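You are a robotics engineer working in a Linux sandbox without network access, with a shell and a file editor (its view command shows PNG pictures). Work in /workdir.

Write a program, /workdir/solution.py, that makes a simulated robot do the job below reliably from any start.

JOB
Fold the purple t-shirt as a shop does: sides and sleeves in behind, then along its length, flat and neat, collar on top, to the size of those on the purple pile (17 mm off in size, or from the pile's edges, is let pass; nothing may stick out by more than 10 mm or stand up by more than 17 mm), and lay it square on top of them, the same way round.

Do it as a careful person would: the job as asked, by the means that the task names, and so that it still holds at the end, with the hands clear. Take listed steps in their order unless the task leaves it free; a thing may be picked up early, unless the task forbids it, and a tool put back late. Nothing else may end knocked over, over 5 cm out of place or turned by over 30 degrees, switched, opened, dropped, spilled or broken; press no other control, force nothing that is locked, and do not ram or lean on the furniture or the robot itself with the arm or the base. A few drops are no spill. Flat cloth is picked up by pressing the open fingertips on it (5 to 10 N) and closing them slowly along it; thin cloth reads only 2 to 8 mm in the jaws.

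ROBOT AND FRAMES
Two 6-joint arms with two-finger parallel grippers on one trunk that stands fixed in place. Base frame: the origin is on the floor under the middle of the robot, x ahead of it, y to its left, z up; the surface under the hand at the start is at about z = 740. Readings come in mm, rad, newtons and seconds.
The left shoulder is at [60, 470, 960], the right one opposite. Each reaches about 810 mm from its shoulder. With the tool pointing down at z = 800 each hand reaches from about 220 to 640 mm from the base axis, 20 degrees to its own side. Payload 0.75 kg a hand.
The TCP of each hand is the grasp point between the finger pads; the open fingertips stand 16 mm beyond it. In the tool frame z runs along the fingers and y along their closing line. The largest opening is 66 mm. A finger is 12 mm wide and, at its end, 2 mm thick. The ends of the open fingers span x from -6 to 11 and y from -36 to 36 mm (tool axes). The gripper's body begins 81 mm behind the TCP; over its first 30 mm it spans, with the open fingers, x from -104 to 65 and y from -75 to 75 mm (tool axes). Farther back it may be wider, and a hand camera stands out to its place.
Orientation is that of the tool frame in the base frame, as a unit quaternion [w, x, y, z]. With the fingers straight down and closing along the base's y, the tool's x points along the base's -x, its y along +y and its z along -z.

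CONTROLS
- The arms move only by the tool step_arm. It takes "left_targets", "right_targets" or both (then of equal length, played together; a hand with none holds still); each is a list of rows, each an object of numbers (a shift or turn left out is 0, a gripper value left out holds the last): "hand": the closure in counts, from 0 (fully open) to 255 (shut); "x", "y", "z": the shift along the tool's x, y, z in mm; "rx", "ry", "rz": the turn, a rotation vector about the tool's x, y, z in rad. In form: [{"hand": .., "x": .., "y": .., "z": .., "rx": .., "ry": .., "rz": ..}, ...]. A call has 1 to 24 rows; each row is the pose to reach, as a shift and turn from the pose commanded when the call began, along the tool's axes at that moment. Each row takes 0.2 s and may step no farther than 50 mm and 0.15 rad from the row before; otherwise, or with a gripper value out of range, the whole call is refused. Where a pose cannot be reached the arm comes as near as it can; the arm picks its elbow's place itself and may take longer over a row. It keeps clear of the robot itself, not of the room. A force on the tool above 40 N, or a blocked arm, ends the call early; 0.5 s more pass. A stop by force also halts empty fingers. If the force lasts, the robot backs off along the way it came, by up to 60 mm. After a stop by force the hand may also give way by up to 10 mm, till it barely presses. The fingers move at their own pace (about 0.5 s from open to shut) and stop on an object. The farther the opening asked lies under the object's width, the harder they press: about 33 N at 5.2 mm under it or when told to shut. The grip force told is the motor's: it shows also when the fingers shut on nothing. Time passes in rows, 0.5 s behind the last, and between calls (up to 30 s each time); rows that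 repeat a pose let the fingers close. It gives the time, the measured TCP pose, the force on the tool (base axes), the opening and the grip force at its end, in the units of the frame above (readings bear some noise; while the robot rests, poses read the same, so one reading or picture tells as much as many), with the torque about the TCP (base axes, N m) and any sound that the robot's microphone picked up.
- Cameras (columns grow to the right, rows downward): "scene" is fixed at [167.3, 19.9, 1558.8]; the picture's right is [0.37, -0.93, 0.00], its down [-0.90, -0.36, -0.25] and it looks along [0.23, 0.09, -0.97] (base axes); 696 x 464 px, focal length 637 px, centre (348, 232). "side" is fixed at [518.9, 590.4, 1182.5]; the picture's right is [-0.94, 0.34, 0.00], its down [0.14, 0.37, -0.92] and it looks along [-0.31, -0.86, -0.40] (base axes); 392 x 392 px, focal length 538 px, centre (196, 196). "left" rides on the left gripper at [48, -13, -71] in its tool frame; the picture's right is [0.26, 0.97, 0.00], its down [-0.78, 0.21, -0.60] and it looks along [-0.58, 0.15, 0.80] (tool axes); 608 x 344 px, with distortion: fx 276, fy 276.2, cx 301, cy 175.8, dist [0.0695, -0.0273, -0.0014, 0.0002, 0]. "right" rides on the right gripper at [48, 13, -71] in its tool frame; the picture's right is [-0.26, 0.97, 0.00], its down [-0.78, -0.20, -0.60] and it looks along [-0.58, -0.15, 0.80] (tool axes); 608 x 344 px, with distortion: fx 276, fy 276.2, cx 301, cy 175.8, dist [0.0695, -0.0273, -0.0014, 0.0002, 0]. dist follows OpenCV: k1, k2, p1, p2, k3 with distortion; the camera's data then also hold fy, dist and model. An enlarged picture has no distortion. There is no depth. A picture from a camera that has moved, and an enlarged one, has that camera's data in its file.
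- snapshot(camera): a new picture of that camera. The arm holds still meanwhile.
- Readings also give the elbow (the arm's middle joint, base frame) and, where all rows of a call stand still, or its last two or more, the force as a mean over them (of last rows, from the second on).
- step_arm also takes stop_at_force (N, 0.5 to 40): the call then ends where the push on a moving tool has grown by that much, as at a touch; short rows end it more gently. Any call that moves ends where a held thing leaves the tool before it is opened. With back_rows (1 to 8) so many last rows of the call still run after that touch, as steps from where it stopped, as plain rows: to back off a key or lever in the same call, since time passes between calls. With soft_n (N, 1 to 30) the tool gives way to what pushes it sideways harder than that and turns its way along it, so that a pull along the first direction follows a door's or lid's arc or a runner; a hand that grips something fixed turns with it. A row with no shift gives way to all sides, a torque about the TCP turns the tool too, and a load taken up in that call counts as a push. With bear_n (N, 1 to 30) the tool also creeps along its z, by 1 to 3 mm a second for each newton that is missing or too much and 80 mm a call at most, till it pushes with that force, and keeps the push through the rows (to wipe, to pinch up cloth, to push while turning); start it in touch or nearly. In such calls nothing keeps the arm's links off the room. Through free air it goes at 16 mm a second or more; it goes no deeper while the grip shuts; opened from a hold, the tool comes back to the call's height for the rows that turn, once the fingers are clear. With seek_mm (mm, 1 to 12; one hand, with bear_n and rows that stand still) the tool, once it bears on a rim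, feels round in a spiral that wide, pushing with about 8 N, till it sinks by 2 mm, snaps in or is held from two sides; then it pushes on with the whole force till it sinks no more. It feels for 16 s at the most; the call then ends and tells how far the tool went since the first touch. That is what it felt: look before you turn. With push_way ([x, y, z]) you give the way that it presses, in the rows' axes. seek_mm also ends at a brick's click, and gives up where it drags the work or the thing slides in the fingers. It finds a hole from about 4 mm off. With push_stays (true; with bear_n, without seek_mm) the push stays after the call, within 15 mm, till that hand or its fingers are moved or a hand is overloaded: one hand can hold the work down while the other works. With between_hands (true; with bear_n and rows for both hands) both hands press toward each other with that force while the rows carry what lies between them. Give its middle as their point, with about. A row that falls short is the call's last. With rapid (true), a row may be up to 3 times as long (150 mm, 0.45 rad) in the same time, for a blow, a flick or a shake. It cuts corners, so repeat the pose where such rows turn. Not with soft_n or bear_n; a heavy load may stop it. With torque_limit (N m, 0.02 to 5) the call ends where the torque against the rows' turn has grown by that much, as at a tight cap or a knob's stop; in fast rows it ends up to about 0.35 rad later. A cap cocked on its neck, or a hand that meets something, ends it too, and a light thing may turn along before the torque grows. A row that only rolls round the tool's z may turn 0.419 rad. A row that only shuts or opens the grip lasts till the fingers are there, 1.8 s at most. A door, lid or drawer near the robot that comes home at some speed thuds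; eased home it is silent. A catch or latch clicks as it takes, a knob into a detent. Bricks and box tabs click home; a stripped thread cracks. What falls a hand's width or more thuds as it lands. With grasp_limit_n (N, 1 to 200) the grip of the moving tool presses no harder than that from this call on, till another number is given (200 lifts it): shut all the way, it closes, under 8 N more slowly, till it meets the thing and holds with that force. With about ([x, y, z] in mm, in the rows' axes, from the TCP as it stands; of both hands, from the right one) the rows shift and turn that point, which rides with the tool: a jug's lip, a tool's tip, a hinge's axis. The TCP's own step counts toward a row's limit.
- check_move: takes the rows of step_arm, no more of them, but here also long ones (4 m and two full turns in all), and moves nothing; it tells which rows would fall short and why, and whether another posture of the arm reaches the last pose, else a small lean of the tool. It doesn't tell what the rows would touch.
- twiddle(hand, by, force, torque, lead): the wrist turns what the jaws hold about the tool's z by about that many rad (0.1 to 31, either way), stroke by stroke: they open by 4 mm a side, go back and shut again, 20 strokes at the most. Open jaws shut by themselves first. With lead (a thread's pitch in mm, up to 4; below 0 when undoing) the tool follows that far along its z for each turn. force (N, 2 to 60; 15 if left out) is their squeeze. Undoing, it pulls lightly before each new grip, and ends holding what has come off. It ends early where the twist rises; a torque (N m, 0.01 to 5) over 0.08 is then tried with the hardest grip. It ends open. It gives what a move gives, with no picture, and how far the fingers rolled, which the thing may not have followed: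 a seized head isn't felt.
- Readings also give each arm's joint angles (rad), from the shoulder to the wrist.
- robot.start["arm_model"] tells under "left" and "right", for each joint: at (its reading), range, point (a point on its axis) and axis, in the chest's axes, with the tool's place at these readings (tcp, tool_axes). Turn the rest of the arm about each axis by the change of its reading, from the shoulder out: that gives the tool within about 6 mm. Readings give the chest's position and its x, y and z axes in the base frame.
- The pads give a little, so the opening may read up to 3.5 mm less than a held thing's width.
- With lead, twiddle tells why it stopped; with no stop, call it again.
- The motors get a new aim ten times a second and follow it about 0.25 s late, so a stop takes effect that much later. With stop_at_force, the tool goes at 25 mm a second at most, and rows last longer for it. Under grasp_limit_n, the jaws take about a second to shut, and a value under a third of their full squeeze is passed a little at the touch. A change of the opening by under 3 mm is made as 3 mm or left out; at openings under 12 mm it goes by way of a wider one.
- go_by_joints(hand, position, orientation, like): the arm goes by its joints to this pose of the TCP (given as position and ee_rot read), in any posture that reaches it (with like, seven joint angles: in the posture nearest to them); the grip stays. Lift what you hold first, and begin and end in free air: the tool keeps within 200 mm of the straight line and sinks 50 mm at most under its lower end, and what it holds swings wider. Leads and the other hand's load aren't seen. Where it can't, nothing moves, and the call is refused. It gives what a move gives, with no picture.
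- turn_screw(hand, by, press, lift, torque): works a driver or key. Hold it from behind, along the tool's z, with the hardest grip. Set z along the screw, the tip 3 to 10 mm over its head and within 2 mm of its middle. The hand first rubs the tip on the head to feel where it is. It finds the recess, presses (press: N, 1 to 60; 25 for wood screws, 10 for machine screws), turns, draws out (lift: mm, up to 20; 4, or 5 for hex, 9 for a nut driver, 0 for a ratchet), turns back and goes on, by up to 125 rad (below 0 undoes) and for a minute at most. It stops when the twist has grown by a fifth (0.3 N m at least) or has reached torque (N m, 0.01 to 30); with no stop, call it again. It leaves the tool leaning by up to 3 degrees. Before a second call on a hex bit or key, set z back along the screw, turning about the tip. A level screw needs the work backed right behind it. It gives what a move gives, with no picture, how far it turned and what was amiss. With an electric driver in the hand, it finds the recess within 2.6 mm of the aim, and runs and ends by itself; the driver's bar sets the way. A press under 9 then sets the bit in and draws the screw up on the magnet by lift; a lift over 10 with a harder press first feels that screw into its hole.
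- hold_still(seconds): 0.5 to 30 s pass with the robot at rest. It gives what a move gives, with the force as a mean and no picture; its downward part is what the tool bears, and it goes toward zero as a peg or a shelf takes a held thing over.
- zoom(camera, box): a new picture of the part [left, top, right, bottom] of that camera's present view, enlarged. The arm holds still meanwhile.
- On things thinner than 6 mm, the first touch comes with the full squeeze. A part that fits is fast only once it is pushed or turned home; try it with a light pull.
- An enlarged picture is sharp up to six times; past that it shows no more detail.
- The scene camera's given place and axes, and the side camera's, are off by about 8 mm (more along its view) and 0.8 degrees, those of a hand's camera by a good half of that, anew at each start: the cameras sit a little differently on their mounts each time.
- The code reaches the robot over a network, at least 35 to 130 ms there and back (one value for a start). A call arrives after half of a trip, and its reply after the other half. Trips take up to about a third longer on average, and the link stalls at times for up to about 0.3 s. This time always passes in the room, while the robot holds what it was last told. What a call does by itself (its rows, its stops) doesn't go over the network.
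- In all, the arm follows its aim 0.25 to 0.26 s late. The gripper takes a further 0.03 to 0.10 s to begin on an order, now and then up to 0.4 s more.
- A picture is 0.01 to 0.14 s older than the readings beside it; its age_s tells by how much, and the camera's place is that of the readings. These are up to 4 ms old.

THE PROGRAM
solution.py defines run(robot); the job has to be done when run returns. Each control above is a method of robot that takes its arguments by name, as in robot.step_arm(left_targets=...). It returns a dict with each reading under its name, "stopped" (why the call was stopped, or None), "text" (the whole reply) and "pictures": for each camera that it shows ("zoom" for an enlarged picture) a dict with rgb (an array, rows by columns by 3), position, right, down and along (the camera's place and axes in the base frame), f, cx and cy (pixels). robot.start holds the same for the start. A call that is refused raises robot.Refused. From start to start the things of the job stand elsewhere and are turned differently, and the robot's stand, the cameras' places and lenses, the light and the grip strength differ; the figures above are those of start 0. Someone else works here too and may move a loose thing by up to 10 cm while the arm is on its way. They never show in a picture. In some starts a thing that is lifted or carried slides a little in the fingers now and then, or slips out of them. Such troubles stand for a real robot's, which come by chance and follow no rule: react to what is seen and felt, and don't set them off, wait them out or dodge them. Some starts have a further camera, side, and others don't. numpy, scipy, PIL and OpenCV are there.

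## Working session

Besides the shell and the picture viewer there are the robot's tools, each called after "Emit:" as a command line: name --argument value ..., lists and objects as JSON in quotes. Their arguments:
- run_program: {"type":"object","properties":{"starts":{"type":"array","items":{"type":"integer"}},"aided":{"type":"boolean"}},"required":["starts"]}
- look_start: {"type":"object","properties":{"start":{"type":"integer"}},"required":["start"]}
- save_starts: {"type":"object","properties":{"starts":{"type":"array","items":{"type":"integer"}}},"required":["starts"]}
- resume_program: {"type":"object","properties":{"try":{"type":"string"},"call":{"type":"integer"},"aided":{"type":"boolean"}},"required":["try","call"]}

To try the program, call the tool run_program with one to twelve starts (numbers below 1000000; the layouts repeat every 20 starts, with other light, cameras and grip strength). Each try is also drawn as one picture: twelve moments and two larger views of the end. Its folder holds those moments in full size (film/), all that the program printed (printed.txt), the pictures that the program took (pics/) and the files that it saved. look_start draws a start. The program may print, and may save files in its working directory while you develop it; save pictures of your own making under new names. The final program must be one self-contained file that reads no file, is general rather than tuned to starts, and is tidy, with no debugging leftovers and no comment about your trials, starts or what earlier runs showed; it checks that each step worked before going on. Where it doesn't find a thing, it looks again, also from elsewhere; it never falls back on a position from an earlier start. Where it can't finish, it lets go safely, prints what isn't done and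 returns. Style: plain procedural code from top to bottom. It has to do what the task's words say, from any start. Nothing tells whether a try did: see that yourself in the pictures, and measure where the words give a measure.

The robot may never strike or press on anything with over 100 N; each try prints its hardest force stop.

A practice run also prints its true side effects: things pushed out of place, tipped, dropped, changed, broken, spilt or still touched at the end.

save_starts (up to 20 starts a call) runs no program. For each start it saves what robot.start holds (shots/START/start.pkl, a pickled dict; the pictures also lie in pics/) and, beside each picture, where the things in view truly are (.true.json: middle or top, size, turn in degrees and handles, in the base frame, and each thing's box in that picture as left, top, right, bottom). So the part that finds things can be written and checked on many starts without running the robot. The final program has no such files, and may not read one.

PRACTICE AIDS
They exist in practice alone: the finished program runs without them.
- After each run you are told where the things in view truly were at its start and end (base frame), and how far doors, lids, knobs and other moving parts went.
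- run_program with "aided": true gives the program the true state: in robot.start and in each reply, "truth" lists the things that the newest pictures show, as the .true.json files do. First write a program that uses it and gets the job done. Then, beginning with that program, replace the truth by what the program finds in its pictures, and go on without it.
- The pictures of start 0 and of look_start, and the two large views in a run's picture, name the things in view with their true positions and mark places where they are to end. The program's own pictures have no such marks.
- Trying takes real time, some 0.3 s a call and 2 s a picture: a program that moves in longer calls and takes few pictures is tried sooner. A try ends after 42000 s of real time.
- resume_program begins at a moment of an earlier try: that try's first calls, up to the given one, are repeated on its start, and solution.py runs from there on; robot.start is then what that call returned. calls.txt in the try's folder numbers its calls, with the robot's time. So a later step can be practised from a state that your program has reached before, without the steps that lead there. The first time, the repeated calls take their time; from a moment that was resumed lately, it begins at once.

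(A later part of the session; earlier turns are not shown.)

```bash
cd /workdir/dev; cat p3_move.py p4_side.py p5_len.py
```

```text
# ---------------------------------------------------------------- moving the arms

AIM = {}     # per hand: the commanded fingertip point, tool rotation and opening
NOW = {}     # the latest readings
MOUNT = {}   # per hand: its camera's place in the tool frame
SCENE = {}   # the scene camera's calibrated place and axes


class Slipped(Failed):
    """The cloth left the jaws."""


def tool_pose(hand):
    """Measured fingertip point and tool rotation."""
    axes = Rot.from_quat(np.roll(NOW[hand + "_ee_rot"], -1)).as_matrix()
    return np.array(NOW[hand + "_position"], float) + TIP * axes[:, 2], axes


def tip_of(hand):
    return tool_pose(hand)[0]


def facing(closing=90.0, tilt=0.0, toward=0.0, roll=0.0, side=1):
    """Tool rotation: jaws closing along an azimuth, fingers leaning by tilt toward an azimuth, then
    rolled about their own axis (degrees). With side -1 it is the mirror image in the base's x-z plane."""
    upright = Rot.from_euler("z", closing - 90, degrees=True).as_matrix() @ np.diag([-1.0, 1, -1])
    lean = Rot.from_rotvec(np.r_[unit(toward - 90), 0] * np.radians(tilt)).as_matrix()
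    mirror = np.diag([1.0, side, 1])
    return mirror @ lean @ upright @ Rot.from_euler("z", roll, degrees=True).as_matrix() @ mirror


def blend(a, b, share):
    return a @ Rot.from_rotvec(Rot.from_matrix(a.T @ b).as_rotvec() * share).as_matrix()


def stretch(hand, tip, axes):
    """Distance of the wrist from the shoulder."""
    return np.linalg.norm(np.array(tip, float) - WRIST * axes[:, 2] - SHOULDER[hand])


def leaning(hand, tip, closing, toward, least=0, side=1, limit=571):
    """The rotation with the least tilt toward the azimuth that reaches the point in comfort."""
    for tilt in range(least, 50):
        axes = facing(closing, tilt, toward, side=side)
        if stretch(hand, tip, axes) < limit:
            break
    return axes


def give(hand, point):
    """Millimetres by which the soft arm yields to one newton there."""
    return (np.linalg.norm(np.array(point[:2]) - SHOULDER[hand][:2]) / 560) ** 2 / 0.9


def plan_rows(ways, step, turn_step):
    """Rows of poses from the commanded ones through the ways, for the hands named in them."""
    last = {hand: AIM[hand] for hand in HANDS if any(hand in way for way in ways)}
    rows = []
    for way in ways:
        goal, count = {}, way.get("rows", 1)
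        for hand, pose in last.items():
            asked = list(way.get(hand, ())) + [None] * 3
            goal[hand] = [old if new is None else new for old, new in zip(pose, asked)]
            goal[hand][0] = np.array(goal[hand][0], float)
            turn = Rot.from_matrix(pose[1].T @ goal[hand][1]).magnitude()
            count = max(count, np.linalg.norm(goal[hand][0] - pose[0]) / step, turn / turn_step)
        count = int(np.ceil(count))
        for share in np.arange(1, count + 1) / count:
            rows.append({hand: [pose[0] + share * (goal[hand][0] - pose[0]),
                                blend(pose[1], goal[hand][1], share), goal[hand][2]] for hand, pose in last.items()})
        last = goal
    return rows


def as_target(hand, pose):
    tip, axes, _ = AIM[hand]
    shift = axes.T @ ((pose[0] - TIP * pose[1][:, 2]) - (tip - TIP * axes[:, 2]))
    turn = Rot.from_matrix(axes.T @ pose[1]).as_rotvec()
    return dict(zip(("x", "y", "z", "rx", "ry", "rz"), map(float, np.r_[shift, turn])),
                hand=int(round(255 * (1 - pose[2] / 66))))


def nearest_row(rows):
    def distance(row):
        return sum(np.linalg.norm(pose[0] - tip_of(hand))
                   + 100 * Rot.from_matrix(pose[1].T @ tool_pose(hand)[1]).magnitude() for hand, pose in row.items())
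    return int(np.argmin([distance(row) for row in rows]))


def move(robot, *ways, step=40.0, retries=2, **options):
    """Plays ways of the form {hand: (fingertip point, rotation, opening), "rows": least number of rows};
    what is left out or None stays as it is. Returns whether a touch ended it, where one was asked for."""
    turn_step = 0.42 if options.get("rapid") else 0.13
    rows = plan_rows(ways, step, turn_step)
    while rows:
        part, rows = rows[:24], rows[24:]
        reply = robot.step_arm(**{hand + "_targets": [as_target(hand, row[hand]) for row in part]
                                  for hand in part[0]}, **options)
        NOW.update(reply)
        if not reply["stopped"]:
            short = "out of reach" in reply["text"]
            AIM.update(part[nearest_row(part)] if short else part[-1])
            trace(part)  #D
            if short and max(np.linalg.norm(pose[0] - AIM[hand][0]) for hand, pose in part[-1].items()) > 25:
                raise Failed("a pose was out of reach")
            continue
        reached = nearest_row(part)
        if "as was asked" in reply["stopped"]:
            for hand, pose in part[reached].items():
                line = part[-1][hand][0] - AIM[hand][0]
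                AIM[hand] = [pose[0] + line * (line @ (tip_of(hand) - pose[0])) / max(line @ line, 1), *pose[1:]]
            trace(part)  #D
            return True
        for hand, pose in part[reached].items():
            AIM[hand] = [*tool_pose(hand), pose[2]]
        trace(part)  #D
        if "left the tool" in reply["stopped"]:
            raise Slipped("the cloth slipped out of the fingers")
        if retries == 0:
            raise Failed("an arm was stopped: " + reply["stopped"])
        retries -= 1
        rows = plan_rows(part[min(reached + 1, len(part) - 1):] + rows, step, turn_step)
    return False


def shifted(hands, shift):
    return {hand: (AIM[hand][0] + shift,) for hand in hands}


def make_up(robot, goals, weights=(1, 1, 0), tolerance=2.5):
    """Makes up for what the soft arms lack to the fingertip points."""
    lack = {hand: np.clip((goal - tip_of(hand)) * weights, -18, 18) for hand, goal in goals.items()}
    if max(np.linalg.norm(v) for v in lack.values()) > tolerance:
        move(robot, {hand: (AIM[hand][0] + v,) for hand, v in lack.items()}, step=15)


def withdraw(robot, hands=HANDS):
    """Takes the hands up and aside, out of the scene camera's view of the shirt."""
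    ways = [{}, {}]
    for hand in hands:
        rest = np.array([280, 310 * SIGN[hand], 950.0])
        tip = AIM[hand][0]
        ways[0][hand] = (np.r_[tip[:2] + 0.2 * (rest - tip)[:2], max(tip[2], 840)],)
        ways[1][hand] = (rest, facing(), 66)
    move(robot, *ways)


def holds(hand):
    return NOW[hand + "_finger_gap"] > 0.7


# ---------------------------------------------------------------- looking

def picture(robot, camera):
    """A new picture, with the camera's place and axes as far as they are calibrated."""
    pic = dict(robot.snapshot(camera=camera)["pictures"][camera])
    u, _, v = np.linalg.svd(np.array([pic["right"], pic["down"], pic["along"]], float).T)
    pic.update(place=np.array(pic["position"], float), axes=u @ v)
    if camera == "scene":
        pic.update(SCENE)
    elif camera in MOUNT:
        tip, axes = tool_pose(camera)
        pic["place"] = tip + axes @ (MOUNT[camera] - [0, 0, TIP])
    return pic


def scene_edges(robot, z):
    return edge_points(picture(robot, "scene"), z)


def calibrate_scene(pic, frame):
    """Finds the scene camera's height and lean from the outline of the flat shirt. Returns the shirt's frame."""
    def camera(step):
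        return dict(place=pic["place"] + [0, 0, step[0]],
                    axes=Rot.from_rotvec([*step[1:3], 0], degrees=True).as_matrix() @ pic["axes"])

    def misfit(step):
        points = to_frame(frame + step[3:], on_plane({**pic, **camera(step)}, pixels, TABLE + 1))
        return np.r_[outline_distance(points, SHIRT) + 0.8, step[:3] * [0.15, 2, 2]]

    pixels = edge_pixels(pic)
    pixels = pixels[np.abs(outline_distance(to_frame(frame, on_plane(pic, pixels, TABLE + 1)), SHIRT)) < 10]
    pixels = pixels[::max(1, len(pixels) // 300)]
    step = least_squares(misfit, np.zeros(6), loss="soft_l1").x
    SCENE.update(camera(step))
    log("scene", step)  #D
    return frame + step[3:]


def fingertip_corners(shade, hand):
    """Pixels of the four inner corners of the open fingertips, which are darker and greyer than all behind them."""
    shade = shade[:, ::SIGN[hand]]
    corners = []
    for (x0, x1, y0, y1), directions in (((130, 260, 50, 170), ((1, -1), (1, 0.27))),
                                         ((340, 470, 100, 230), ((-0.15, -1), (-1, -0.17)))):
        window = cv2.resize(np.ascontiguousarray(shade[y0:y1, x0:x1]), None, fx=4, fy=4, interpolation=cv2.INTER_CUBIC)
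        dark = (window <= np.mean(np.percentile(window, [8, 75]))).astype(np.uint8)
        _, labels, stats, _ = cv2.connectedComponentsWithStats(cv2.morphologyEx(dark, cv2.MORPH_OPEN, np.ones((5, 5))))
        finger = np.argwhere(labels == (1 + stats[1:, 4].argmax() if len(stats) > 1 else 0))[:, ::-1]
        for direction in directions:
            reach = finger @ direction / np.hypot(*direction)
            corners.append([x0, y0] + (finger[reach > reach.max() - 1.5].mean(0) - 1.5) / 4)
    corners = np.array(corners)
    if hand == "right":
        corners[:, 0] = shade.shape[1] - 1 - corners[:, 0]
    return corners


def calibrate_mount(hand, pics):
    """Finds the hand camera's place on its gripper from where it sees the open fingertips (last picture: now)."""
    axes = tool_pose(hand)[1].T @ pics[-1]["axes"]
    tips = np.array([[5.8, -33.1, TIP], [-3.8, -32.9, TIP], [5.8, 33.1, TIP], [-3.8, 32.9, TIP]]) * [1, SIGN[hand], 1]
    nominal = np.array([48, -13 * SIGN[hand], -71.0])
    shades = [shade_of(pic) for pic in pics]
    best, MOUNT[hand] = 4.0, nominal
    for shade in shades + [np.max(shades, 0), np.median(shades, 0)]:
        seen = fingertip_corners(shade, hand)
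        fit = least_squares(lambda place: (project(pics[-1], tips, place, axes) - seen).ravel(), nominal)
        if np.abs(fit.fun).max() < best and np.linalg.norm(fit.x - nominal) < 20:
            best, MOUNT[hand] = np.abs(fit.fun).max(), fit.x
    log("mount", hand, MOUNT[hand], best)  #D


def shirt_outline(creases):
    """Outline of the shirt with the sides folded at the creases {side: line |y|(x)}."""
    halves = []
    for side in (1, -1):
        half = HALF_SHIRT
        if side in creases:
            hem, shoulder = np.polyval(creases[side], [0, SHOULDER_X])
            shoulder_x = np.interp(shoulder, HALF_SHIRT[7:2:-1, 1], HALF_SHIRT[7:2:-1, 0])
            half = np.vstack([(0, hem), (shoulder_x, shoulder), HALF_SHIRT[7:]])
        halves.append(half * [1, side])
    return np.vstack([halves[0], halves[1][-2::-1]])


def locate_shirt(robot, creases, guess=None, part=None):
    """Frame of the shirt (the middle of its hem and the direction of its collar) and the edge points seen."""
    outline = shirt_outline(creases)
    for attempt in range(3):
        pic = picture(robot, "scene")
        if guess is None or attempt:
            guess = search_shape(pic, outline, TABLE + 2, range(-40, 41, 4))
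        points = edge_points(pic, TABLE + 2)
        frame = fit_shape(points, outline, guess, part)
        if frame is not None:
            log("shirt", frame)  #D
            return frame, points
        if all(AIM[hand][2] > 0 for hand in HANDS):
            move(robot, {hand: ([250, (340 + 40 * attempt) * SIGN[hand], 1000], facing()) for hand in HANDS})
    raise Failed("the shirt was not found")


def shirt_corners(points, frame, side):
    """Corner of the hem and of the sleeve on that side: as seen, or else where the frame puts them."""
    corners = []
    for corner, direction in ((HEM_CORNER, 135), (SLEEVE_CORNER, 75)):
        expected = to_base(frame, corner * [1, side])
        seen = corner_near(points, expected, frame[2] + side * direction, 40)
        corners.append(expected if seen is None else seen)
    return corners


def survey(robot):
    """Finds the shirt and ties the scene camera to the hands, which look at the sleeves from close by."""
    pics = {hand: [robot.start["pictures"][hand]] for hand in HANDS if hand in robot.start["pictures"]}
    withdraw(robot)
    for hand in HANDS:
        pics.setdefault(hand, []).append(picture(robot, hand))
    frame, _ = locate_shirt(robot, {})
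    frame = calibrate_scene(picture(robot, "scene"), frame)
    expected = {hand: to_base(frame, SLEEVE_CORNER * [1, side]) for hand, side in SIGN.items()}
    for height in (850, 785):
        way = {}
        for hand, corner in expected.items():
            tip = np.r_[corner - [12, 8 * SIGN[hand]], height]
            way[hand] = (tip, leaning(hand, tip, 90, -20, side=SIGN[hand]))
        move(robot, way)
        for hand in HANDS:
            pics[hand].append(picture(robot, hand))
    found = {}
    for hand in HANDS:
        calibrate_mount(hand, pics[hand])
        corner = corner_near(edge_points(picture(robot, hand)), expected[hand], frame[2] + 75 * SIGN[hand], 55)
        found[hand] = expected[hand] if corner is None else corner
    turn = np.clip(bearing(found["left"] - found["right"]) - bearing(expected["left"] - expected["right"]), -3, 3)
    shift = sum(found.values()) / 2 - to_base([0, 0, turn], sum(expected.values()) / 2)
    tie = np.r_[shift, turn]
    SCENE.update(place=np.r_[to_base(tie, SCENE["place"][:2]), SCENE["place"][2]],
                 axes=Rot.from_euler("z", turn, degrees=True).as_matrix() @ SCENE["axes"])
    log("survey", *found.values(), to_base(tie, frame[:2]), frame[2] + turn)  #D
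    withdraw(robot)
    return np.r_[to_base(tie, frame[:2]), frame[2] + turn]

# ---------------------------------------------------------------- folding the sides in

HEM_X = 244.0        # nearest that an upright hand may come to the robot's trunk
PINCH_Y = 74.0       # a hem corner this far across is in reach of the other side's upright hand
FOLD_AT = {-1: (244.0, -33.0), 1: (250.0, 17.0)}   # where the middle of the hem lies while that side is folded


def slide(robot, hand, point, shift, closing):
    """Presses the open fingertips on the shirt and slides it over the table."""
    way = shift / np.linalg.norm(shift)
    far = max((point, point + shift), key=lambda p: np.linalg.norm(p - SHOULDER[hand][:2]))
    outward = bearing(far - SHOULDER[hand][:2])
    if np.linalg.norm(far - SHOULDER[hand][:2]) > 565:
        closing = outward + 90
    axes = leaning(hand, [*far, TABLE - 6], closing % 180, outward)
    move(robot, {hand: ([*point, 800], axes, 66)}, {hand: ([*point, 762],)},
         {hand: ([*point, TABLE + 3 - 8 * give(hand, point)],), "rows": 3})
    start = tip_of(hand)
    move(robot, shifted([hand], np.r_[shift + 18 * way, 0]), step=22)
    make_up(robot, {hand: start + np.r_[shift + 3 * way, 0]}, tolerance=7)
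    move(robot, shifted([hand], np.r_[-12 * way, 30]), shifted([hand], np.r_[-20 * way, 90]))
    withdraw(robot, [hand])


def pinch(robot, grips, least_gap=0.7):
    """Pinches up the cloth at its edge: one fingertip on the cloth, the other on the table beside it.
    A grip has the place on the edge, a function that finds it among edge points, the closing azimuth (outward),
    depth and axes. Returns how far from where it was expected each hand found its place."""
    def middle(grip, place):
        return place + unit(grip["outward"]) * (5 - grip["depth"] / 2)

    offsets = {}
    move(robot, *[{hand: ([*middle(g, g["place"]), z], g["axes"], 66) for hand, g in grips.items()} for z in (815, 768)])
    for attempt in range(3):
        found = {hand: g["find"](edge_points(picture(robot, hand))) for hand, g in grips.items()}
        if any(place is None for place in found.values()):
            raise Slipped("the shirt's edge was not where it seemed to be")
        offsets = {**{hand: found[hand] - g["place"] for hand, g in grips.items()}, **offsets}
        spots = {hand: middle(g, found[hand]) for hand, g in grips.items()}
        move(robot, {**{hand: ([*spots[hand], 756], None, g["depth"] + 10) for hand, g in grips.items()}, "rows": 3})
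        move(robot, {**{hand: ([*(AIM[hand][0][:2] + spot - tip_of(hand)[:2]), TABLE - 11 * give(hand, spot)],)
                        for hand, spot in spots.items()}, "rows": 3})
        lack = {hand: 4 + (8 + 2 * attempt) * give(hand, spot) - (tip_of(hand) - AIM[hand][0])[2] for hand, spot in spots.items()}
        lack = {hand: min(mm, 10) if mm > 0 else min(mm + 4, 0) for hand, mm in lack.items()}
        if max(map(abs, lack.values())) > 1.5:
            move(robot, {hand: (AIM[hand][0] - [0, 0, mm],) for hand, mm in lack.items()})
        move(robot, {**{hand: (AIM[hand][0] - np.r_[unit(g["outward"]) * (g["depth"] / 4 + 1.5), 0], None, 0)
                        for hand, g in grips.items()}, "rows": 4}, {"rows": 2}, grasp_limit_n=30)
        grips = {hand: {**g, "depth": g["depth"] + 3} for hand, g in grips.items()
                 if NOW[hand + "_finger_gap"] < (0.7 if attempt else least_gap)}
        if not grips:
            return offsets
        log("again", *grips)  #D
        move(robot, {**{hand: (AIM[hand][0] + [0, 0, 10], None, g["depth"] + 10) for hand, g in grips.items()}, "rows": 3},
             {hand: ([*middle(g, found[hand]), 790], None, 66) for hand, g in grips.items()},
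             {hand: ([*middle(g, found[hand]), 768],) for hand, g in grips.items()})
    raise Slipped("a pinch came up empty")


def let_go(robot, hands, way):
    """Opens the jaws a little and takes them off the cloth, along the way and up."""
    near, far = {}, {}
    for hand in hands:
        tip, axes, _ = AIM[hand]
        near[hand] = (tip + np.r_[3 * way, 12], None, 24)
        clear = tip + np.r_[12 * way, 80]
        inward = (SHOULDER[hand] - clear) * [1, 1, 0]
        far[hand] = (clear + inward / np.linalg.norm(inward) * np.clip(stretch(hand, clear, axes) - 574, 0, 30),)
    move(robot, {**near, "rows": 2}, {**far, "rows": 3})


def bring_in_reach(robot, frame, creases, side):
    """Slides the shirt until the hand from the other side can pinch this side's hem corner.
    Returns the shirt's frame and the corners of its hem and sleeve on this side."""
    for slides in range(4):
        frame, points = locate_shirt(robot, creases, frame)
        corners = shirt_corners(points, frame, side)
        shift = np.array([HEM_X, side * PINCH_Y]) - corners[0]
        if (-24 < shift[0] < 12 and -10 < side * shift[1] < 40) or slides == 3:
            return frame, corners
        shift = [max(shift[0], min(shift[0] + 15, 0)), shift[1] - 5 * side * bool(creases)] * np.ones(2)
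        if creases:
            flap = to_base(frame, [225, side * (50 - np.polyval(creases[-side], 225))])
            slide(robot, HANDS[side > 0], flap, shift, 90 + frame[2])
        else:
            slide(robot, HANDS[side > 0], to_base(frame, [235, 0]) + 135 * shift / np.linalg.norm(shift), shift, bearing(shift))
        frame = frame + [*shift, 0]
        mark(robot, "slid")  #D


def flap_ways(lifts, shares):
    """Ways along arches; each lift has its two ends (fingertip points), the rotations there and a relative height."""
    ways = []
    for share in shares:
        done, way = (1 - np.cos(np.pi * share)) / 2, {}
        for hand, (start, end, first, last, height) in lifts.items():
            span = np.linalg.norm((end - start)[:2])
            rise = min(height * span / 2 * np.sin(np.pi * share), 8 + 1.3 * span * done)
            way[hand] = (start + done * (end - start) + [0, 0, rise], blend(first, last, done))
        ways.append(way)
    return ways


def fold_side(robot, frame, creases, side, wanted):
    """Folds one side with its sleeve onto the back, along the wanted line |y|(x). The hand of that side
    takes the sleeve, the other one the hem. Returns the shirt's frame and the crease as they came out."""
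    sleeve, hem = HANDS[::side]
    mirror = np.array([1, side])
    frame, corners = bring_in_reach(robot, frame, creases, side)
    turn = side * frame[2]
    grips = {hem: dict(place=corners[0], find=lambda points: corner_near(points, corners[0], side * (135 + turn)),
                       outward=side * (120 + turn), depth=25, axes=facing(120 + turn, side=side)),
             sleeve: dict(place=corners[1], find=lambda points: corner_near(points, corners[1], side * (75 + turn)),
                          outward=side * (75 + turn), depth=16,
                          axes=leaning(sleeve, [*corners[1], 730], 75 + turn, turn - 15, side=side))}
    offsets = pinch(robot, grips)
    held = {hem: HEM_CORNER - 23 * unit(120), sleeve: SLEEVE_CORNER - 14 * unit(75)}

    # Draw the shirt toward this side, from where both hands reach the whole way over.
    frame = np.array([FOLD_AT[side][0], FOLD_AT[side][1] - 7 * side, 1.1 * side])
    starts = {hand: np.r_[to_base(frame, held[hand] * mirror) + 0.7 * offsets[hand], 750] for hand in grips}
    starts[sleeve][0] += 6
    starts[hem][0] = max(starts[hem][0], FOLD_AT[side][0] + 7)
    log('starts', *starts.values())  #D
    first = {hem: leaning(hem, starts[hem], 95, 95, side=side), sleeve: facing(75, 22, 72, side=side)}
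    move(robot, {hand: ([*tip_of(hand)[:2], 750],) for hand in grips},
         {hand: (starts[hand], first[hand]) for hand in grips}, step=28)
    make_up(robot, starts)
    if not all(holds(hand) for hand in grips):
        raise Slipped("the cloth slipped out of the fingers")
    beside_flap = lambda points: side * points[:, 1] < 55
    frame, _ = locate_shirt(robot, creases, frame, beside_flap)
    mark(robot, "dragged")  #D

    ends = {}
    for hand, spare, z in ((hem, 0, 759), (sleeve, 12.5, 764 if creases else 760)):
        x, y = held[hand]
        now = tip_of(hand)[:2]
        across = side * (2 * (np.polyval(wanted, x) + spare) - y) - to_frame(frame, now - 0.5 * offsets[hand])[1]
        ends[hand] = np.r_[now + across * unit(frame[2] + 90) + abs(across) * wanted[0] * V('skew', 0.7) * unit(frame[2]), z]
    last = {hem: leaning(hem, ends[hem], 85, 93, least=25, side=side),
            sleeve: leaning(sleeve, ends[sleeve], 85, -32, least=15, side=side)}
    lifts = {hand: (starts[hand] - [0, 0, 4], ends[hand], first[hand], last[hand], height)
             for hand, height in ((hem, 0.85), (sleeve, 0.75))}
    move(robot, *flap_ways(lifts, np.arange(1, 13) / 12), step=30)
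    mark(robot, "fixed")  #D
    let_go(robot, grips, np.array([0, -side]))
    withdraw(robot)
    frame, points = locate_shirt(robot, creases, frame, beside_flap)
    crease = side_line(points, frame, side, (10, 420))
    mark(robot, "side")  #D
    if crease is None:
        raise Failed("a side did not stay folded")
    log("folded", np.polyval(crease, [0, 215, 430]), np.polyval(wanted, [0, 215, 430]))  #D
    return frame, crease


# ---------------------------------------------------------------- folding it along its length

def hem_grip(frame, hem, half, side):
    """A pinch on the hem, in the middle of that side's flap; the hand leans outward to make room for the other."""
    across = half - V("inset", 27)

    def find(points):
        edge = side_line(points, frame, side, (hem + 8, hem + 70), (half - 24, half + 24))
        if edge is None:
            return None
        y = np.polyval(edge, hem + 30) - half + across
        x = end_of(points[side * to_frame(frame, points)[:, 1] > 0], frame, (hem - 26, hem + 26), (y - 14, y + 14))
        log("hem", side, x, hem, y, across)  #D
        return None if x is None else to_base(frame, [x, side * y])

    closing = V("closing", 150) + side * frame[2]
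    axes = facing(closing, 30, closing + 90, side=side) @ Rot.from_euler("x", side * V("pitch", 0), degrees=True).as_matrix()
    return dict(place=to_base(frame, [hem, side * across]), find=find, outward=side * closing, depth=V("hem_depth", 38), axes=axes)


def hem_axes(turn, side, forward):
    """Rotation of a hand that carries the hem, its wrist tipped toward the collar by so many degrees."""
    return (Rot.from_euler("yz", [forward, turn], degrees=True).as_matrix()
            @ facing(V("carry", 175), 30 + forward / 3, V("carry", 175) + 90, side=side))


def fold_length(robot, frame, length, offset):
    """Takes the hem with both hands, draws the shirt closer and lays the hem on the collar.
    Returns the packet's frame (its middle and the direction of its collar) and its size."""
    points = scene_edges(robot, TABLE + 5)
    frame, half = middle_line(points, frame, (30, 400))
    hem, collar = end_of(points, frame, (-40, 50), (0, 75)), end_of(points, frame, (410, 490), (0, 75), 92)
    log("strip", frame, np.polyval(half, [0, 215, 430]) * 2, hem, collar)  #D
    grips = {hand: hem_grip(frame, hem, np.polyval(half, 30), side) for hand, side in SIGN.items()}
    offsets = pinch(robot, grips, 3.0)
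    held = {hand: to_frame(frame, tip_of(hand)[:2] - offsets[hand]) for hand in HANDS}
    log("held", *held.values(), *offsets.values())  #D
    depth = V("hem_depth", 38) * np.cos(np.radians(180 - V("closing", 150))) - V("lost", 4)
    short = np.clip(2 * (length + V("used", 10)) - (collar - hem), 8, 45)
    free = (collar - hem - short) / 2 + 4 - depth
    apex = TABLE + V("apex", 0.87) * free

    def way(x, z, forward):
        return {hand: ([*(to_base(frame, [x, held[hand][1] + V("spread", 6) * side + offset * max(forward, 0) / 15]) + 0.7 * offsets[hand]), z],
                       hem_axes(frame[2], side, forward)) for hand, side in SIGN.items()}

    back = to_frame(frame, [V("back", 150), frame[1]])[0]
    move(robot, shifted(HANDS, [6, 0, 35]), way(hem + depth + 10, TABLE + 0.7 * free, -5), way(hem, apex - 10, -5), step=30)
    move(robot, way(back, apex, -5), step=30)
    mark(robot, "drawn")  #D
    points = scene_edges(robot, TABLE + 5)
    drawn = end_of(points, frame, (collar - 260, collar + 10), (0, 75), 99)
    seen = middle_line(points, frame, (drawn - 170, drawn - 35))
    frame = seen[0]
    collar = end_of(points, frame, (drawn - 40, drawn + 15), (0, 75), 92)
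    log("drawn", frame, collar)  #D
    end = collar - short - depth
    foot = end - free
    move(robot, way(foot, apex, 0), step=30)
    mark(robot, "apex")  #D
    move(robot, *[way(foot + share * free, TABLE + 22 + height * (apex - TABLE - 22), 15 * share)
                  for share, height in ((0.25, 0.92), (0.55, 0.64), (0.8, 0.32), (1, 0))], step=25)
    make_up(robot, {hand: pose[0] for hand, pose in way(end, TABLE + 22, 15).items()}, (1, 1, 1), tolerance=4)
    mark(robot, "hem_laid")  #D
    move(robot, {**{hand: (AIM[hand][0] + [0, 0, 3], None, 24) for hand in HANDS}, "rows": 2})
    move(robot, way(end + V("sweep", 25), AIM["left"][0][2] + 6, 6), way(end + V("sweep", 25) - 10, 850, 0), step=20)
    withdraw(robot)

    return locate_packet(robot, np.r_[to_base(frame, [collar - length / 2, 0]), frame[2]])


def locate_packet(robot, guess):
    """Frame and size of the folded shirt on the table."""
    found = measure_packet(scene_edges(robot, TABLE + 8), guess)
    mark(robot, "packet")  #D
    if found is None:
        raise Failed("the fold along the length did not come out")
    log("packet", *found)  #D
    return found


def press_crease(robot, packet, size):
    """Sets the springy fold along the length by pressing the open fingertips on it, from end to end."""
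    for hand, side in SIGN.items():
        for across in (size[1] / 2 - 27, 21):
            spot = to_base(packet, [9 - size[0] / 2, side * across])
            axes = leaning(hand, [*spot, TABLE], 90 + packet[2], bearing(spot - SHOULDER[hand][:2]))
            move(robot, {hand: ([*spot, 805], axes, 32)}, {hand: ([*spot, 785],)},
                 {hand: ([*spot, TABLE + 4 - 9 * give(hand, spot)],), "rows": 3}, {"rows": 1}, {hand: ([*spot, 805],), "rows": 2})
        withdraw(robot, [hand])
```

```bash
cd /workdir/dev; cat p6_look.py p6_pile.py p7_run.py; cat var.py keys.py insp.py dbg.py
```

```text
# ---------------------------------------------------------------- finding the pile

PILE_TOP = 782.0
PILE_EDGE = 774.0   # height of the rounded edges of the pile's top shirt
MODEL = {}          # per hand: the arm's model
OFFSETS = {}        # per hand: how far its joints and its camera's mount are turned from their readings


def posture(hand, angles):
    """The joints' axes (directions and points), the fingertip point and the tool rotation at these joint readings."""
    model = MODEL[hand]
    turn, shift, lines = np.array(NOW["chest axes"], float).T, np.array(NOW["chest position"], float), []
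    for axis, point, at, angle in zip(model["axis"], model["point"], model["at"], angles):
        axis, point = turn @ axis / max(np.linalg.norm(axis), 1e-9), turn @ point + shift
        lines.append((axis, point))
        step = Rot.from_rotvec(axis * (angle - at)).as_matrix()
        turn, shift = step @ turn, point + step @ (shift - point)
    axes = turn @ np.array(model["tool_axes"]).T
    directions, points = np.moveaxis(lines, 0, 1)
    tip = turn @ model["tcp"] + shift + TIP * axes[:, 2]
    return dict(tip=tip, tool=axes, turns=directions, shifts=np.cross(directions, tip - points))


def aim_for(hand, tip, axes):
    """The pose to command so that the fingers truly come to this one."""
    angles = np.array(NOW[hand + "_joint angles"], float)
    for _ in range(15):
        arm = posture(hand, angles)
        miss = np.r_[tip - arm["tip"], WRIST * Rot.from_matrix(axes @ arm["tool"].T).as_rotvec()]
        effect = np.c_[arm["shifts"], WRIST * arm["turns"]]
        step = np.linalg.solve(effect @ effect.T + 400 * np.eye(7), effect @ miss)
        angles += step / max(1, np.abs(step).max() / 0.35)
    offsets = OFFSETS[hand][:7]
    return tip - offsets @ arm["shifts"], Rot.from_rotvec(-offsets @ arm["turns"]).as_matrix() @ axes


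def corrected(pic, offsets):
    """The hand camera's picture with the place and axes that follow from the offsets."""
    turn = Rot.from_rotvec(offsets[:7] @ pic["turns"] + pic["axes"] @ offsets[7:]).as_matrix()
    place = pic["tip"] + offsets[:7] @ pic["shifts"] + turn @ (pic["place"] - pic["tip"])
    return {**pic, "place": place, "axes": turn @ pic["axes"]}


def finger_mask(pic, hand):
    """Mask of the open fingers, with a margin, in a picture of their hand's camera."""
    mask = np.zeros(pic["rgb"].shape[:2], np.uint8)
    finger = np.array([(x, y, z) for z, xs, ys in ((TIP + 1, (-5, 7), (32, 36)), (-42, (-22, 18), (32, 54)))
                       for x in xs for y in ys])
    for side in (1, -1):
        corners = project(pic, finger * [1, side, 1], MOUNT[hand], pic["tool"].T @ pic["axes"])
        cv2.fillConvexPoly(mask, cv2.convexHull(corners.astype(np.int32)), 1)
    return cv2.dilate(mask, np.ones((7, 7)))


def pile_in(pic, side):
    """The largest patch of cloth on that side that has the size of a folded shirt:
    the pixels of its outline and print, and its rough frame. None if there is none."""
    purple, wood = colour_masks(pic, darkest=18)
    wood[pic["fingers"] > 0] = 0
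    _, labels, stats, _ = cv2.connectedComponentsWithStats(purple)
    for label in 1 + np.argsort(-stats[1:, 4])[:4]:
        contours = cv2.findContours((labels == label).astype(np.uint8), cv2.RETR_LIST, cv2.CHAIN_APPROX_NONE)[0]
        px = np.vstack(contours).reshape(-1, 2)
        middle, size, turn = cv2.minAreaRect(on_plane(pic, px, PILE_EDGE).astype(np.float32))
        if side * middle[1] > 250 and 130 < min(size) and max(size) < 300:
            return on_table_border(px, wood, 3), np.r_[middle, (turn + 45) % 90 - 45]
    return None


def measure_packet(points, frame):
    """Frame (middle and direction of the collar) and size of a folded shirt from its edge points; None if unseen."""
    for _ in range(2):
        seen = middle_line(points, frame, (-85, 70))
        if seen is None:
            return None
        frame, half = seen
        fold, collar = end_of(points, frame, (-150, -95), (0, 65), 35), end_of(points, frame, (70, 150), (0, 85), 95)
        if fold is None or collar is None:
            return None
        middle = (fold + collar) / 2
        frame = np.r_[to_base(frame, [middle, 0]), frame[2]]
    return frame, np.array([collar - fold, 2 * np.polyval(half, middle)])


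def look_at(robot, place, side, toward=180, tilt=25, height=320):
    """A picture from the hand on that side, taken from nearly straight above the place."""
    hand = HANDS[side < 0]
    axes = facing(toward - 105, tilt, toward, side=side)
    sight = axes @ [-0.49, 0.125 * side, 0.87]
    lead = sight[:2] / -sight[2] * height
    lead *= min(1, 75 / np.linalg.norm(lead))
    tip = np.r_[place[:2] - lead, PILE_TOP + height] - axes @ (MOUNT[hand] - [0, 0, TIP])
    move(robot, {hand: (tip, axes, 66)})
    pic = {**picture(robot, hand), **posture(hand, NOW[hand + "_joint angles"])}
    return {**pic, "fingers": finger_mask(pic, hand)}


def fit_offsets(pics, piles):
    """The offsets with which the pictures, taken in unlike postures, agree on the pile."""
    spread = np.radians([0.01, 0.6, 0.01, 0.6, 2.5, 2.5, 2.5, 0.4, 0.4, 0.4])
    box = np.array([(-100, -85), (-100, 85), (100, 85), (100, -85)])
    boxes = [project(pic, np.c_[to_base(frame, box), [PILE_EDGE] * 4], pic["place"], pic["axes"])
             for pic, (_, frame) in zip(pics, piles)]

    def roughly(x):
        places = np.array([on_plane(corrected(pic, x * spread), px, PILE_EDGE) for pic, px in zip(pics, boxes)])
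        return np.r_[(places - places.mean(0)).ravel() / 4, x]

    def finely(x):
        first, *others = [on_plane(corrected(pic, x * spread), px, PILE_EDGE + 2) for pic, (px, _) in zip(pics, piles)]
        apart = cKDTree(first).query(np.vstack([points[::max(1, len(points) // 150)] for points in others]))[0]
        return np.r_[apart * 100 / np.sqrt(first.var(0).sum()), 3 * x]

    x = least_squares(roughly, np.zeros(10), loss="soft_l1").x
    for scale in (5, 2):
        x = least_squares(finely, x, bounds=(-6, 6), loss="cauchy", f_scale=scale, max_nfev=25).x
    log("fit", np.degrees(x * spread), np.median(finely(x)[:-10]))  #D
    return x * spread


def measure_pile(pic, side):
    """Frame and size of the pile in a picture from above; None if it is not wholly seen."""
    pic = corrected(pic, OFFSETS[HANDS[side < 0]])
    seen = pile_in(pic, side)
    return seen and measure_packet(on_plane(pic, seen[0], PILE_EDGE), seen[1])


def find_pile(robot):
    """Looks for the pile on both sides of the shirt, then from several postures, which also tells how far
    that hand truly is from its readings. Returns the pile's frame, its shirts' size and its side."""
    for side, x, y in ((1, 370, 455), (1, 440, 340), (1, 370, 600), (-1, 370, 455), (-1, 370, 340)):
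        hand = HANDS[side < 0]
        pics = [look_at(robot, np.array([x, side * y]), side, tilt=22, height=365)]
        seen = pile_in(pics[0], side)
        if seen is not None:
            rough = seen[1]
            across = 90 + side * rough[2]
            for view in ((180, 25, 320), (180, 30, 250), (across, 30, 290), (across, 58, 290), (across, 58, 230)):
                pics.append(look_at(robot, rough, side, *view))
            pics = [pic for pic in pics[1:] + pics[:1] if pile_in(pic, side)]
            OFFSETS[hand] = fit_offsets(pics, [pile_in(pic, side) for pic in pics])
            found = measure_pile(pics[0], side) if len(pics) > 3 else None
            if found:
                log("pile", *found, len(pics))  #D
                withdraw(robot, [hand])
                return *found, side
        withdraw(robot, [hand])
    raise Failed("the pile was not found")

# ---------------------------------------------------------------- laying it on the pile

SCOOP_TILT, SCOOP_OPENING = 58.0, 56.0


def lower_finger(axes, opening):
    """From between the fingertips to the lower one."""
    return -np.sign(axes[2, 1]) * axes[:, 1] * (opening / 2 + 1)


def draw_out(robot, hand):
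    """Lifts the upper finger off the cloth and draws the lower one out from under it."""
    move(robot, {hand: (AIM[hand][0] - lower_finger(AIM[hand][1], V("loose", 32) - 6), None, V("loose", 32)), "rows": 3})
    back = -unit(bearing(AIM[hand][1][:, 2]))
    move(robot, shifted([hand], np.r_[80 * back, 4]), shifted([hand], np.r_[95 * back, 60]), step=18)


def page_axes(turn, tilt, side):
    """Rotation of the hand that holds the packet's side edge, from a tilt of -58 on the table to +62 on the pile."""
    across = 90 + side * turn
    return facing(across, tilt, across, side=side) @ Rot.from_euler("y", -10, degrees=True).as_matrix()


def take_packet(robot, packet, size, side):
    """The hand on the pile's side slides its lower finger under that edge of the packet, while the other one
    holds the packet down, and shuts. Returns the held point in the packet's frame."""
    hand, other = HANDS[::side]
    axes = page_axes(packet[2], -SCOOP_TILT, side)
    inward, sideways = unit(bearing(axes[:, 2])), unit(bearing(axes[:, 2]) + 90)
    depth = V("depth", 48)
    goal = to_base(packet, [V("grip_x", 11), side * (size[1] / 2 - depth)])

    def lower_tip():
        return tip_of(hand) + lower_finger(tool_pose(hand)[1], SCOOP_OPENING)

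    move(robot, *[{hand: (np.r_[goal - (depth + 30) * inward, z] - lower_finger(axes, SCOOP_OPENING), axes, SCOOP_OPENING)}
                  for z in (820, 775, 760)])
    free_gap = NOW[hand + "_finger_gap"]
    for _ in range(5):
        move(robot, shifted([hand], [0, 0, -25]), step=5, stop_at_force=8)
        if NOW[hand + "_finger_gap"] < free_gap - 0.25:
            break
    else:
        raise Failed("the table was not felt")
    upper = 2 * tip_of(hand) - lower_tip()
    seen = fingertip_in(picture(robot, "scene"), upper + [0, 0, TABLE + 1 - lower_tip()[2]], bearing(inward))
    if seen is None:
        raise Failed("the fingers were not seen beside the packet")
    error = upper[:2] - seen
    log("error", error, lower_tip())  #D
    goal = goal + error

    spot = to_base(packet, [V("grip_x", 11), -V("pin_y", 25) * side])
    outward = bearing(spot - SHOULDER[other][:2])
    move(robot, {other: ([*spot, 830], leaning(other, [*spot, TABLE], (outward + 90) % 180, outward), 40)},
         {other: ([*spot, 785],)}, {other: ([*spot, TABLE + 6],), "rows": 3})

    # The finger only skims the table, and moves from side to side so that the cloth does not cling to it.
    edge = AIM[hand][0] + np.r_[goal - (depth + 6) * inward - lower_tip()[:2], 0]
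    strokes = int(depth / V("stroke", 5))
    ways = [{hand: (edge + np.r_[(depth + 6) * k / strokes * inward + V("sway", 20) * (-1) ** k * (k < strokes) * sideways,
                                 np.interp(k / strokes, [0.3, 0.8], [0, V("rise", 4)])],), "rows": 2} for k in range(1, strokes + 1)]
    move(robot, {hand: (edge,), "rows": 4})
    move(robot, *ways)
    make_up(robot, {hand: tip_of(hand) + np.r_[goal - lower_tip()[:2], 0]}, tolerance=4)
    log("scoop", to_frame([*goal, bearing(inward)], lower_tip()[:2]), lower_tip()[2])  #D
    mark(robot, "under")  #D
    move(robot, {hand: ([*(lower_tip()[:2] + V("shove", 2) * inward), tip_of(hand)[2] - 4], None, 0), "rows": 4}, {"rows": 2}, grasp_limit_n=30)
    if not holds(hand):
        raise Slipped("the fingers did not get under the cloth")
    held = to_frame(packet, tip_of(hand)[:2] - error) + [0, V("pushed", 8) * side]
    log("held", held, size, NOW[hand + "_finger_gap"])  #D
    withdraw(robot, [other])
    mark(robot, "scooped")  #D
    return held


def turn_onto_pile(robot, held, size, packet, pile, side):
    """Draws the packet across the pile by its edge and turns it back like a page, so that its front comes up.
    It trails flat behind the hand and passes the upright quickly, so that the flaps in it do not drop."""
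    hand = HANDS[side < 0]
    hanging, half = abs(held[1]) + size[1] / 2, size[1] / 2

    def way(across, height, tilt):
        tip = np.r_[to_base(pile, [held[0], side * across]), PILE_TOP + height]
        while stretch(hand, tip, page_axes(pile[2], tilt, side)) > 571 and abs(tilt) > 2:
            tilt -= np.sign(tilt)
        return {hand: aim_for(hand, tip, page_axes(pile[2], tilt, side))}

    low, over, top = V("low", 78), V("over", 115), hanging - (PILE_TOP - TABLE) + V("top", -10)
    ways = [{hand: ([*(tip_of(hand)[:2] + [0, 40 * side]), TABLE + low], page_axes(packet[2], -50, side))},
            way(-half - 40, low - 33, -50), way(-half + 20, low - 15, -50), way(half - 60, low, -45), way(half + 15, low, -35),
            way(half + over - 25, low, -16), way(half + over, top, 6), way(half + over - 55, top, 24), way(half - 15, top, 38),
            way(half - 75, low - 8, 50), way(half - hanging + 14, 48, 60), way(half - hanging, V("lay", 24), 62)]
    if V("fast", 0):
        ways[3:10] = [way(half - 45, low, -39), way(half + over - 40, low, -17), way(half + over, top, 6), way(half + 15, top, 29), way(half - 70, low - 5, 51)]
    move(robot, *ways, step=V("haul", 85) if not V("fast", 0) else 135, rapid=True)
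    end = np.r_[to_base(pile, held * [1, -1]), PILE_TOP + V("lay", 24)]
    make_up(robot, {hand: aim_for(hand, end, AIM[hand][1])[0]}, (1, 1, 1), tolerance=3.5)
    mark(robot, "laid", hand, scene=False)  #D
    draw_out(robot, hand)


# ---------------------------------------------------------------- the job

def run(robot):
    NOW.update(robot.start)
    MODEL.update(robot.start["arm_model"])
    for hand in HANDS:
        AIM[hand] = [*tool_pose(hand), 66]
    frame = survey(robot)
    pile, size, side = find_pile(robot)
    size = size + 7
    creases = {}
    taper = V("taper", 12) / SHOULDER_X
    wanted = np.array([taper, size[1] / 2 - taper * (SHOULDER_X - 95)])
    frame, creases[-1] = fold_side(robot, frame, creases, -1, wanted)
    frame, creases[1] = fold_side(robot, frame, creases, 1, 2 * wanted - creases[-1])
    packet, made = fold_length(robot, frame, size[0] - 4 * V("press", 1), side * V("offset", 5))
    if V("press", 1):
        press_crease(robot, packet, made)
        packet, made = locate_packet(robot, packet)
    again = measure_pile(look_at(robot, pile, side), side)
    log("again", *(again or []))  #D
    withdraw(robot, ["left"])
    held = take_packet(robot, packet, made, side)
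    turn_onto_pile(robot, held, made, packet, pile, side)
    inspect(robot, pile)  #D
VARIANTS = {0: dict(), 2: dict(top=-25), 5: dict(), 8: dict(fast=1), 10: dict(loose=18), 11: dict(over=100, press=0), 12: dict(fast=1, top=0, loose=18), 13: dict(over=135, top=-25),
 14: dict(press=0, loose=18), 15: dict(over=100, top=0), 17: dict(top=-25, fast=1), 19: dict(depth=58)}
KEYS={(316.1, 156.6, 1028.2): 0, (475.1, 289.2, 966.3): 1, (268.6, 107.2, 1067.9): 2, (318.3, 153.7, 1055.6): 3, (319.5, 150.6, 1058.3): 4, (383.4, 164.9, 987.9): 5, (360.5, 209.5, 1055.3): 6, (321.5, 147.3, 1058.6): 7, (426.0, 252.8, 989.7): 8, (406.1, 202.1, 974.8): 9, (385.8, 157.0, 966.9): 10, (379.5, 172.8, 997.5): 11, (363.7, 204.2, 1036.5): 12, (383.8, 162.7, 968.2): 13, (358.1, 215.0, 1008.0): 14, (378.6, 174.0, 985.0): 15, (400.5, 237.7, 1040.2): 16, (301.9, 183.0, 1073.9): 17, (364.9, 202.7, 1033.1): 18, (266.2, 112.8, 1074.3): 19}
def which(robot):
    p=np.array(robot.start['left_position'])
    return min(KEYS.items(),key=lambda kv:np.linalg.norm(np.array(kv[0])-p))[1]


def stereo(robot, pile, tag):
    for k, shift in enumerate((0, 60)):
        if k: move(robot, shifted(["left"], [0, shift, 0]))
        pic = corrected({**picture(robot, "left"), **posture("left", NOW["left_joint angles"])}, OFFSETS["left"])
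        u, v = project(pic, [*pile[:2], 800], pic["place"], pic["axes"])[0]
        robot.tag = tag; robot.zoom(camera="left", box=[int(max(0, u - 150)), int(max(0, v - 140)), int(min(608, u + 150)), int(min(344, v + 140))]); robot.tag = ""
        LOG[-1][1]["pictures"]["zoom"] = {**LOG[-1][1]["pictures"]["zoom"], "true_place": pic["place"], "fix": pic["axes"] @ LOG[-2][1]["pictures"]["left"]["axes"].T}

def inspect(robot, pile):
    """Debug: views from above and from both sides."""
    def at(local, z, axes, tag):
        try:
            move(robot, {"left": ([*to_base(pile, local), z], axes, 66)}, step=100, rapid=True)
            mark(robot, tag, "left", scene=False)
        except Failed as e: log("inspect", tag, str(e))
    def level(look, tilt):   # camera looks toward the azimuth
        return facing(look + 90 + 15, tilt, look)
    move(robot, {"left": ([*AIM["left"][0][:2], max(AIM["left"][0][2], 900)],)})
    if V("views", 1): at([0, -235], 900, level(pile[2] + 90, 0), "right_side")
    look_at(robot, pile + [0, -12, 0], 1, 180, 22, 350); mark(robot, "after", "left")
    stereo(robot, pile, "stereo")

import pickle, sys, traceback
DRY = False
LOG = []
OUT = open("out.txt", "w")
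VAR = {}
def V(name, default): return VAR.get(name, default)
def fmt(a):
    if isinstance(a, str): return a
    try: return str(np.round(np.array(a, float), 1).tolist())
    except Exception: return str(a)
def log(*a): print(*map(fmt, a), file=OUT, flush=True)
def trace(part):
    who = [f.name for f in traceback.extract_stack()[:-2] if f.name not in ('<module>', 'run', '_run')][-2:]
    o = f"  t={NOW['time']:.1f} {'>'.join(who)}"
    for h in part[0]:
        o += f" | {h[0]} {fmt(tip_of(h))} e={fmt(tip_of(h)-part[-1][h][0])} F={np.round(NOW[h+'_ft_force']).astype(int).tolist()} g={NOW[h+'_finger_gap']}"
    if NOW['stopped'] and 'as was asked' in NOW['stopped']: o += ' TOUCH'
    elif NOW['stopped']: o += ' STOP ' + NOW['stopped'][:90]; print('STOP', NOW['time'], who, NOW['stopped'][:70])
    if 'out of reach' in NOW['text']: o += ' SHORT ' + str([v for k, v in NOW.items() if 'out of reach' in k])[:200]; print('SHORT', NOW['time'], who)
    print(o, file=OUT, flush=True)
class Wrap:
    def __init__(s, r): s.r = r; s.start = r.start; s.Refused = r.Refused; s.tag = ''; s.truth = r.start.get('truth', [])
    def __getattr__(s, n):
        def f(**k):
            r = getattr(s.r, n)(**k); s.truth = r.get('truth', s.truth)
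            tag = s.tag or [x.name for x in traceback.extract_stack()[:-1] if x.name not in ('picture', '_picture', 'scene_edges', '<dictcomp>')][-1]
            LOG.append((tag, dict(r), {h: list(AIM[h]) for h in AIM})); return r
        return f
_picture = picture
def picture(robot, camera):
    p = _picture(robot, camera)
    if LOG: LOG[-1][1]['pictures'] = {camera: p}
    return p
def mark(robot, tag, *hands, scene=True):
    robot.tag = tag
    cams = list(hands) + (['side'] if scene and V('side', 0) else []) + (['scene'] if scene else [])
    for c in cams:
        p = picture(robot, c); LOG[-1][1]['pictures'] = {c: p}
    robot.tag = ''
    t = [t for t in robot.truth if t['name'] == 'purple t-shirt']
    if t and scene: log('#' + tag, 'own', [c[:2] for c in t[0]['own_corners']], 'neck', t[0]['neck'], 'top', t[0]['top_z'], 'c', t[0]['centre'], 'corners', [c[:2] for c in t[0]['corners']])
PILES = {2:(455,488,21),19:(457,440,15),0:(380,494,31),1:(449,488,2),3:(357,418,-18),4:(319,380,22),5:(416,475,-28),6:(321,401,-4),7:(378,486,19),8:(398,431,-3),9:(361,522,15),10:(385,513,8),11:(330,419,31),12:(360,439,-17),13:(389,455,-8),14:(461,506,18),15:(385,490,10),16:(376,406,18),17:(306,505,-5),18:(463,511,11)}
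def top_z(robot): return [t['top_z'] for t in robot.truth if t['name'] == 'purple t-shirt']
def true_pile(robot): return np.array(PILES[VAR['start']], float)
_run = run
def run(robot):
    VAR['start'] = which(robot) if robot.start.get('time', 0) < 1 else -1
    VAR.update(VARIANTS.get(VAR['start'], {})); VAR.setdefault('side', VAR['start'] in (0, 1, 6, 7, 16))
    try: _run(Wrap(robot))
    except Failed as e: print('FAILED', e); log('FAILED', traceback.format_exc())
    finally:
        if not DRY: pickle.dump(LOG, open('log.pkl', 'wb'))
```

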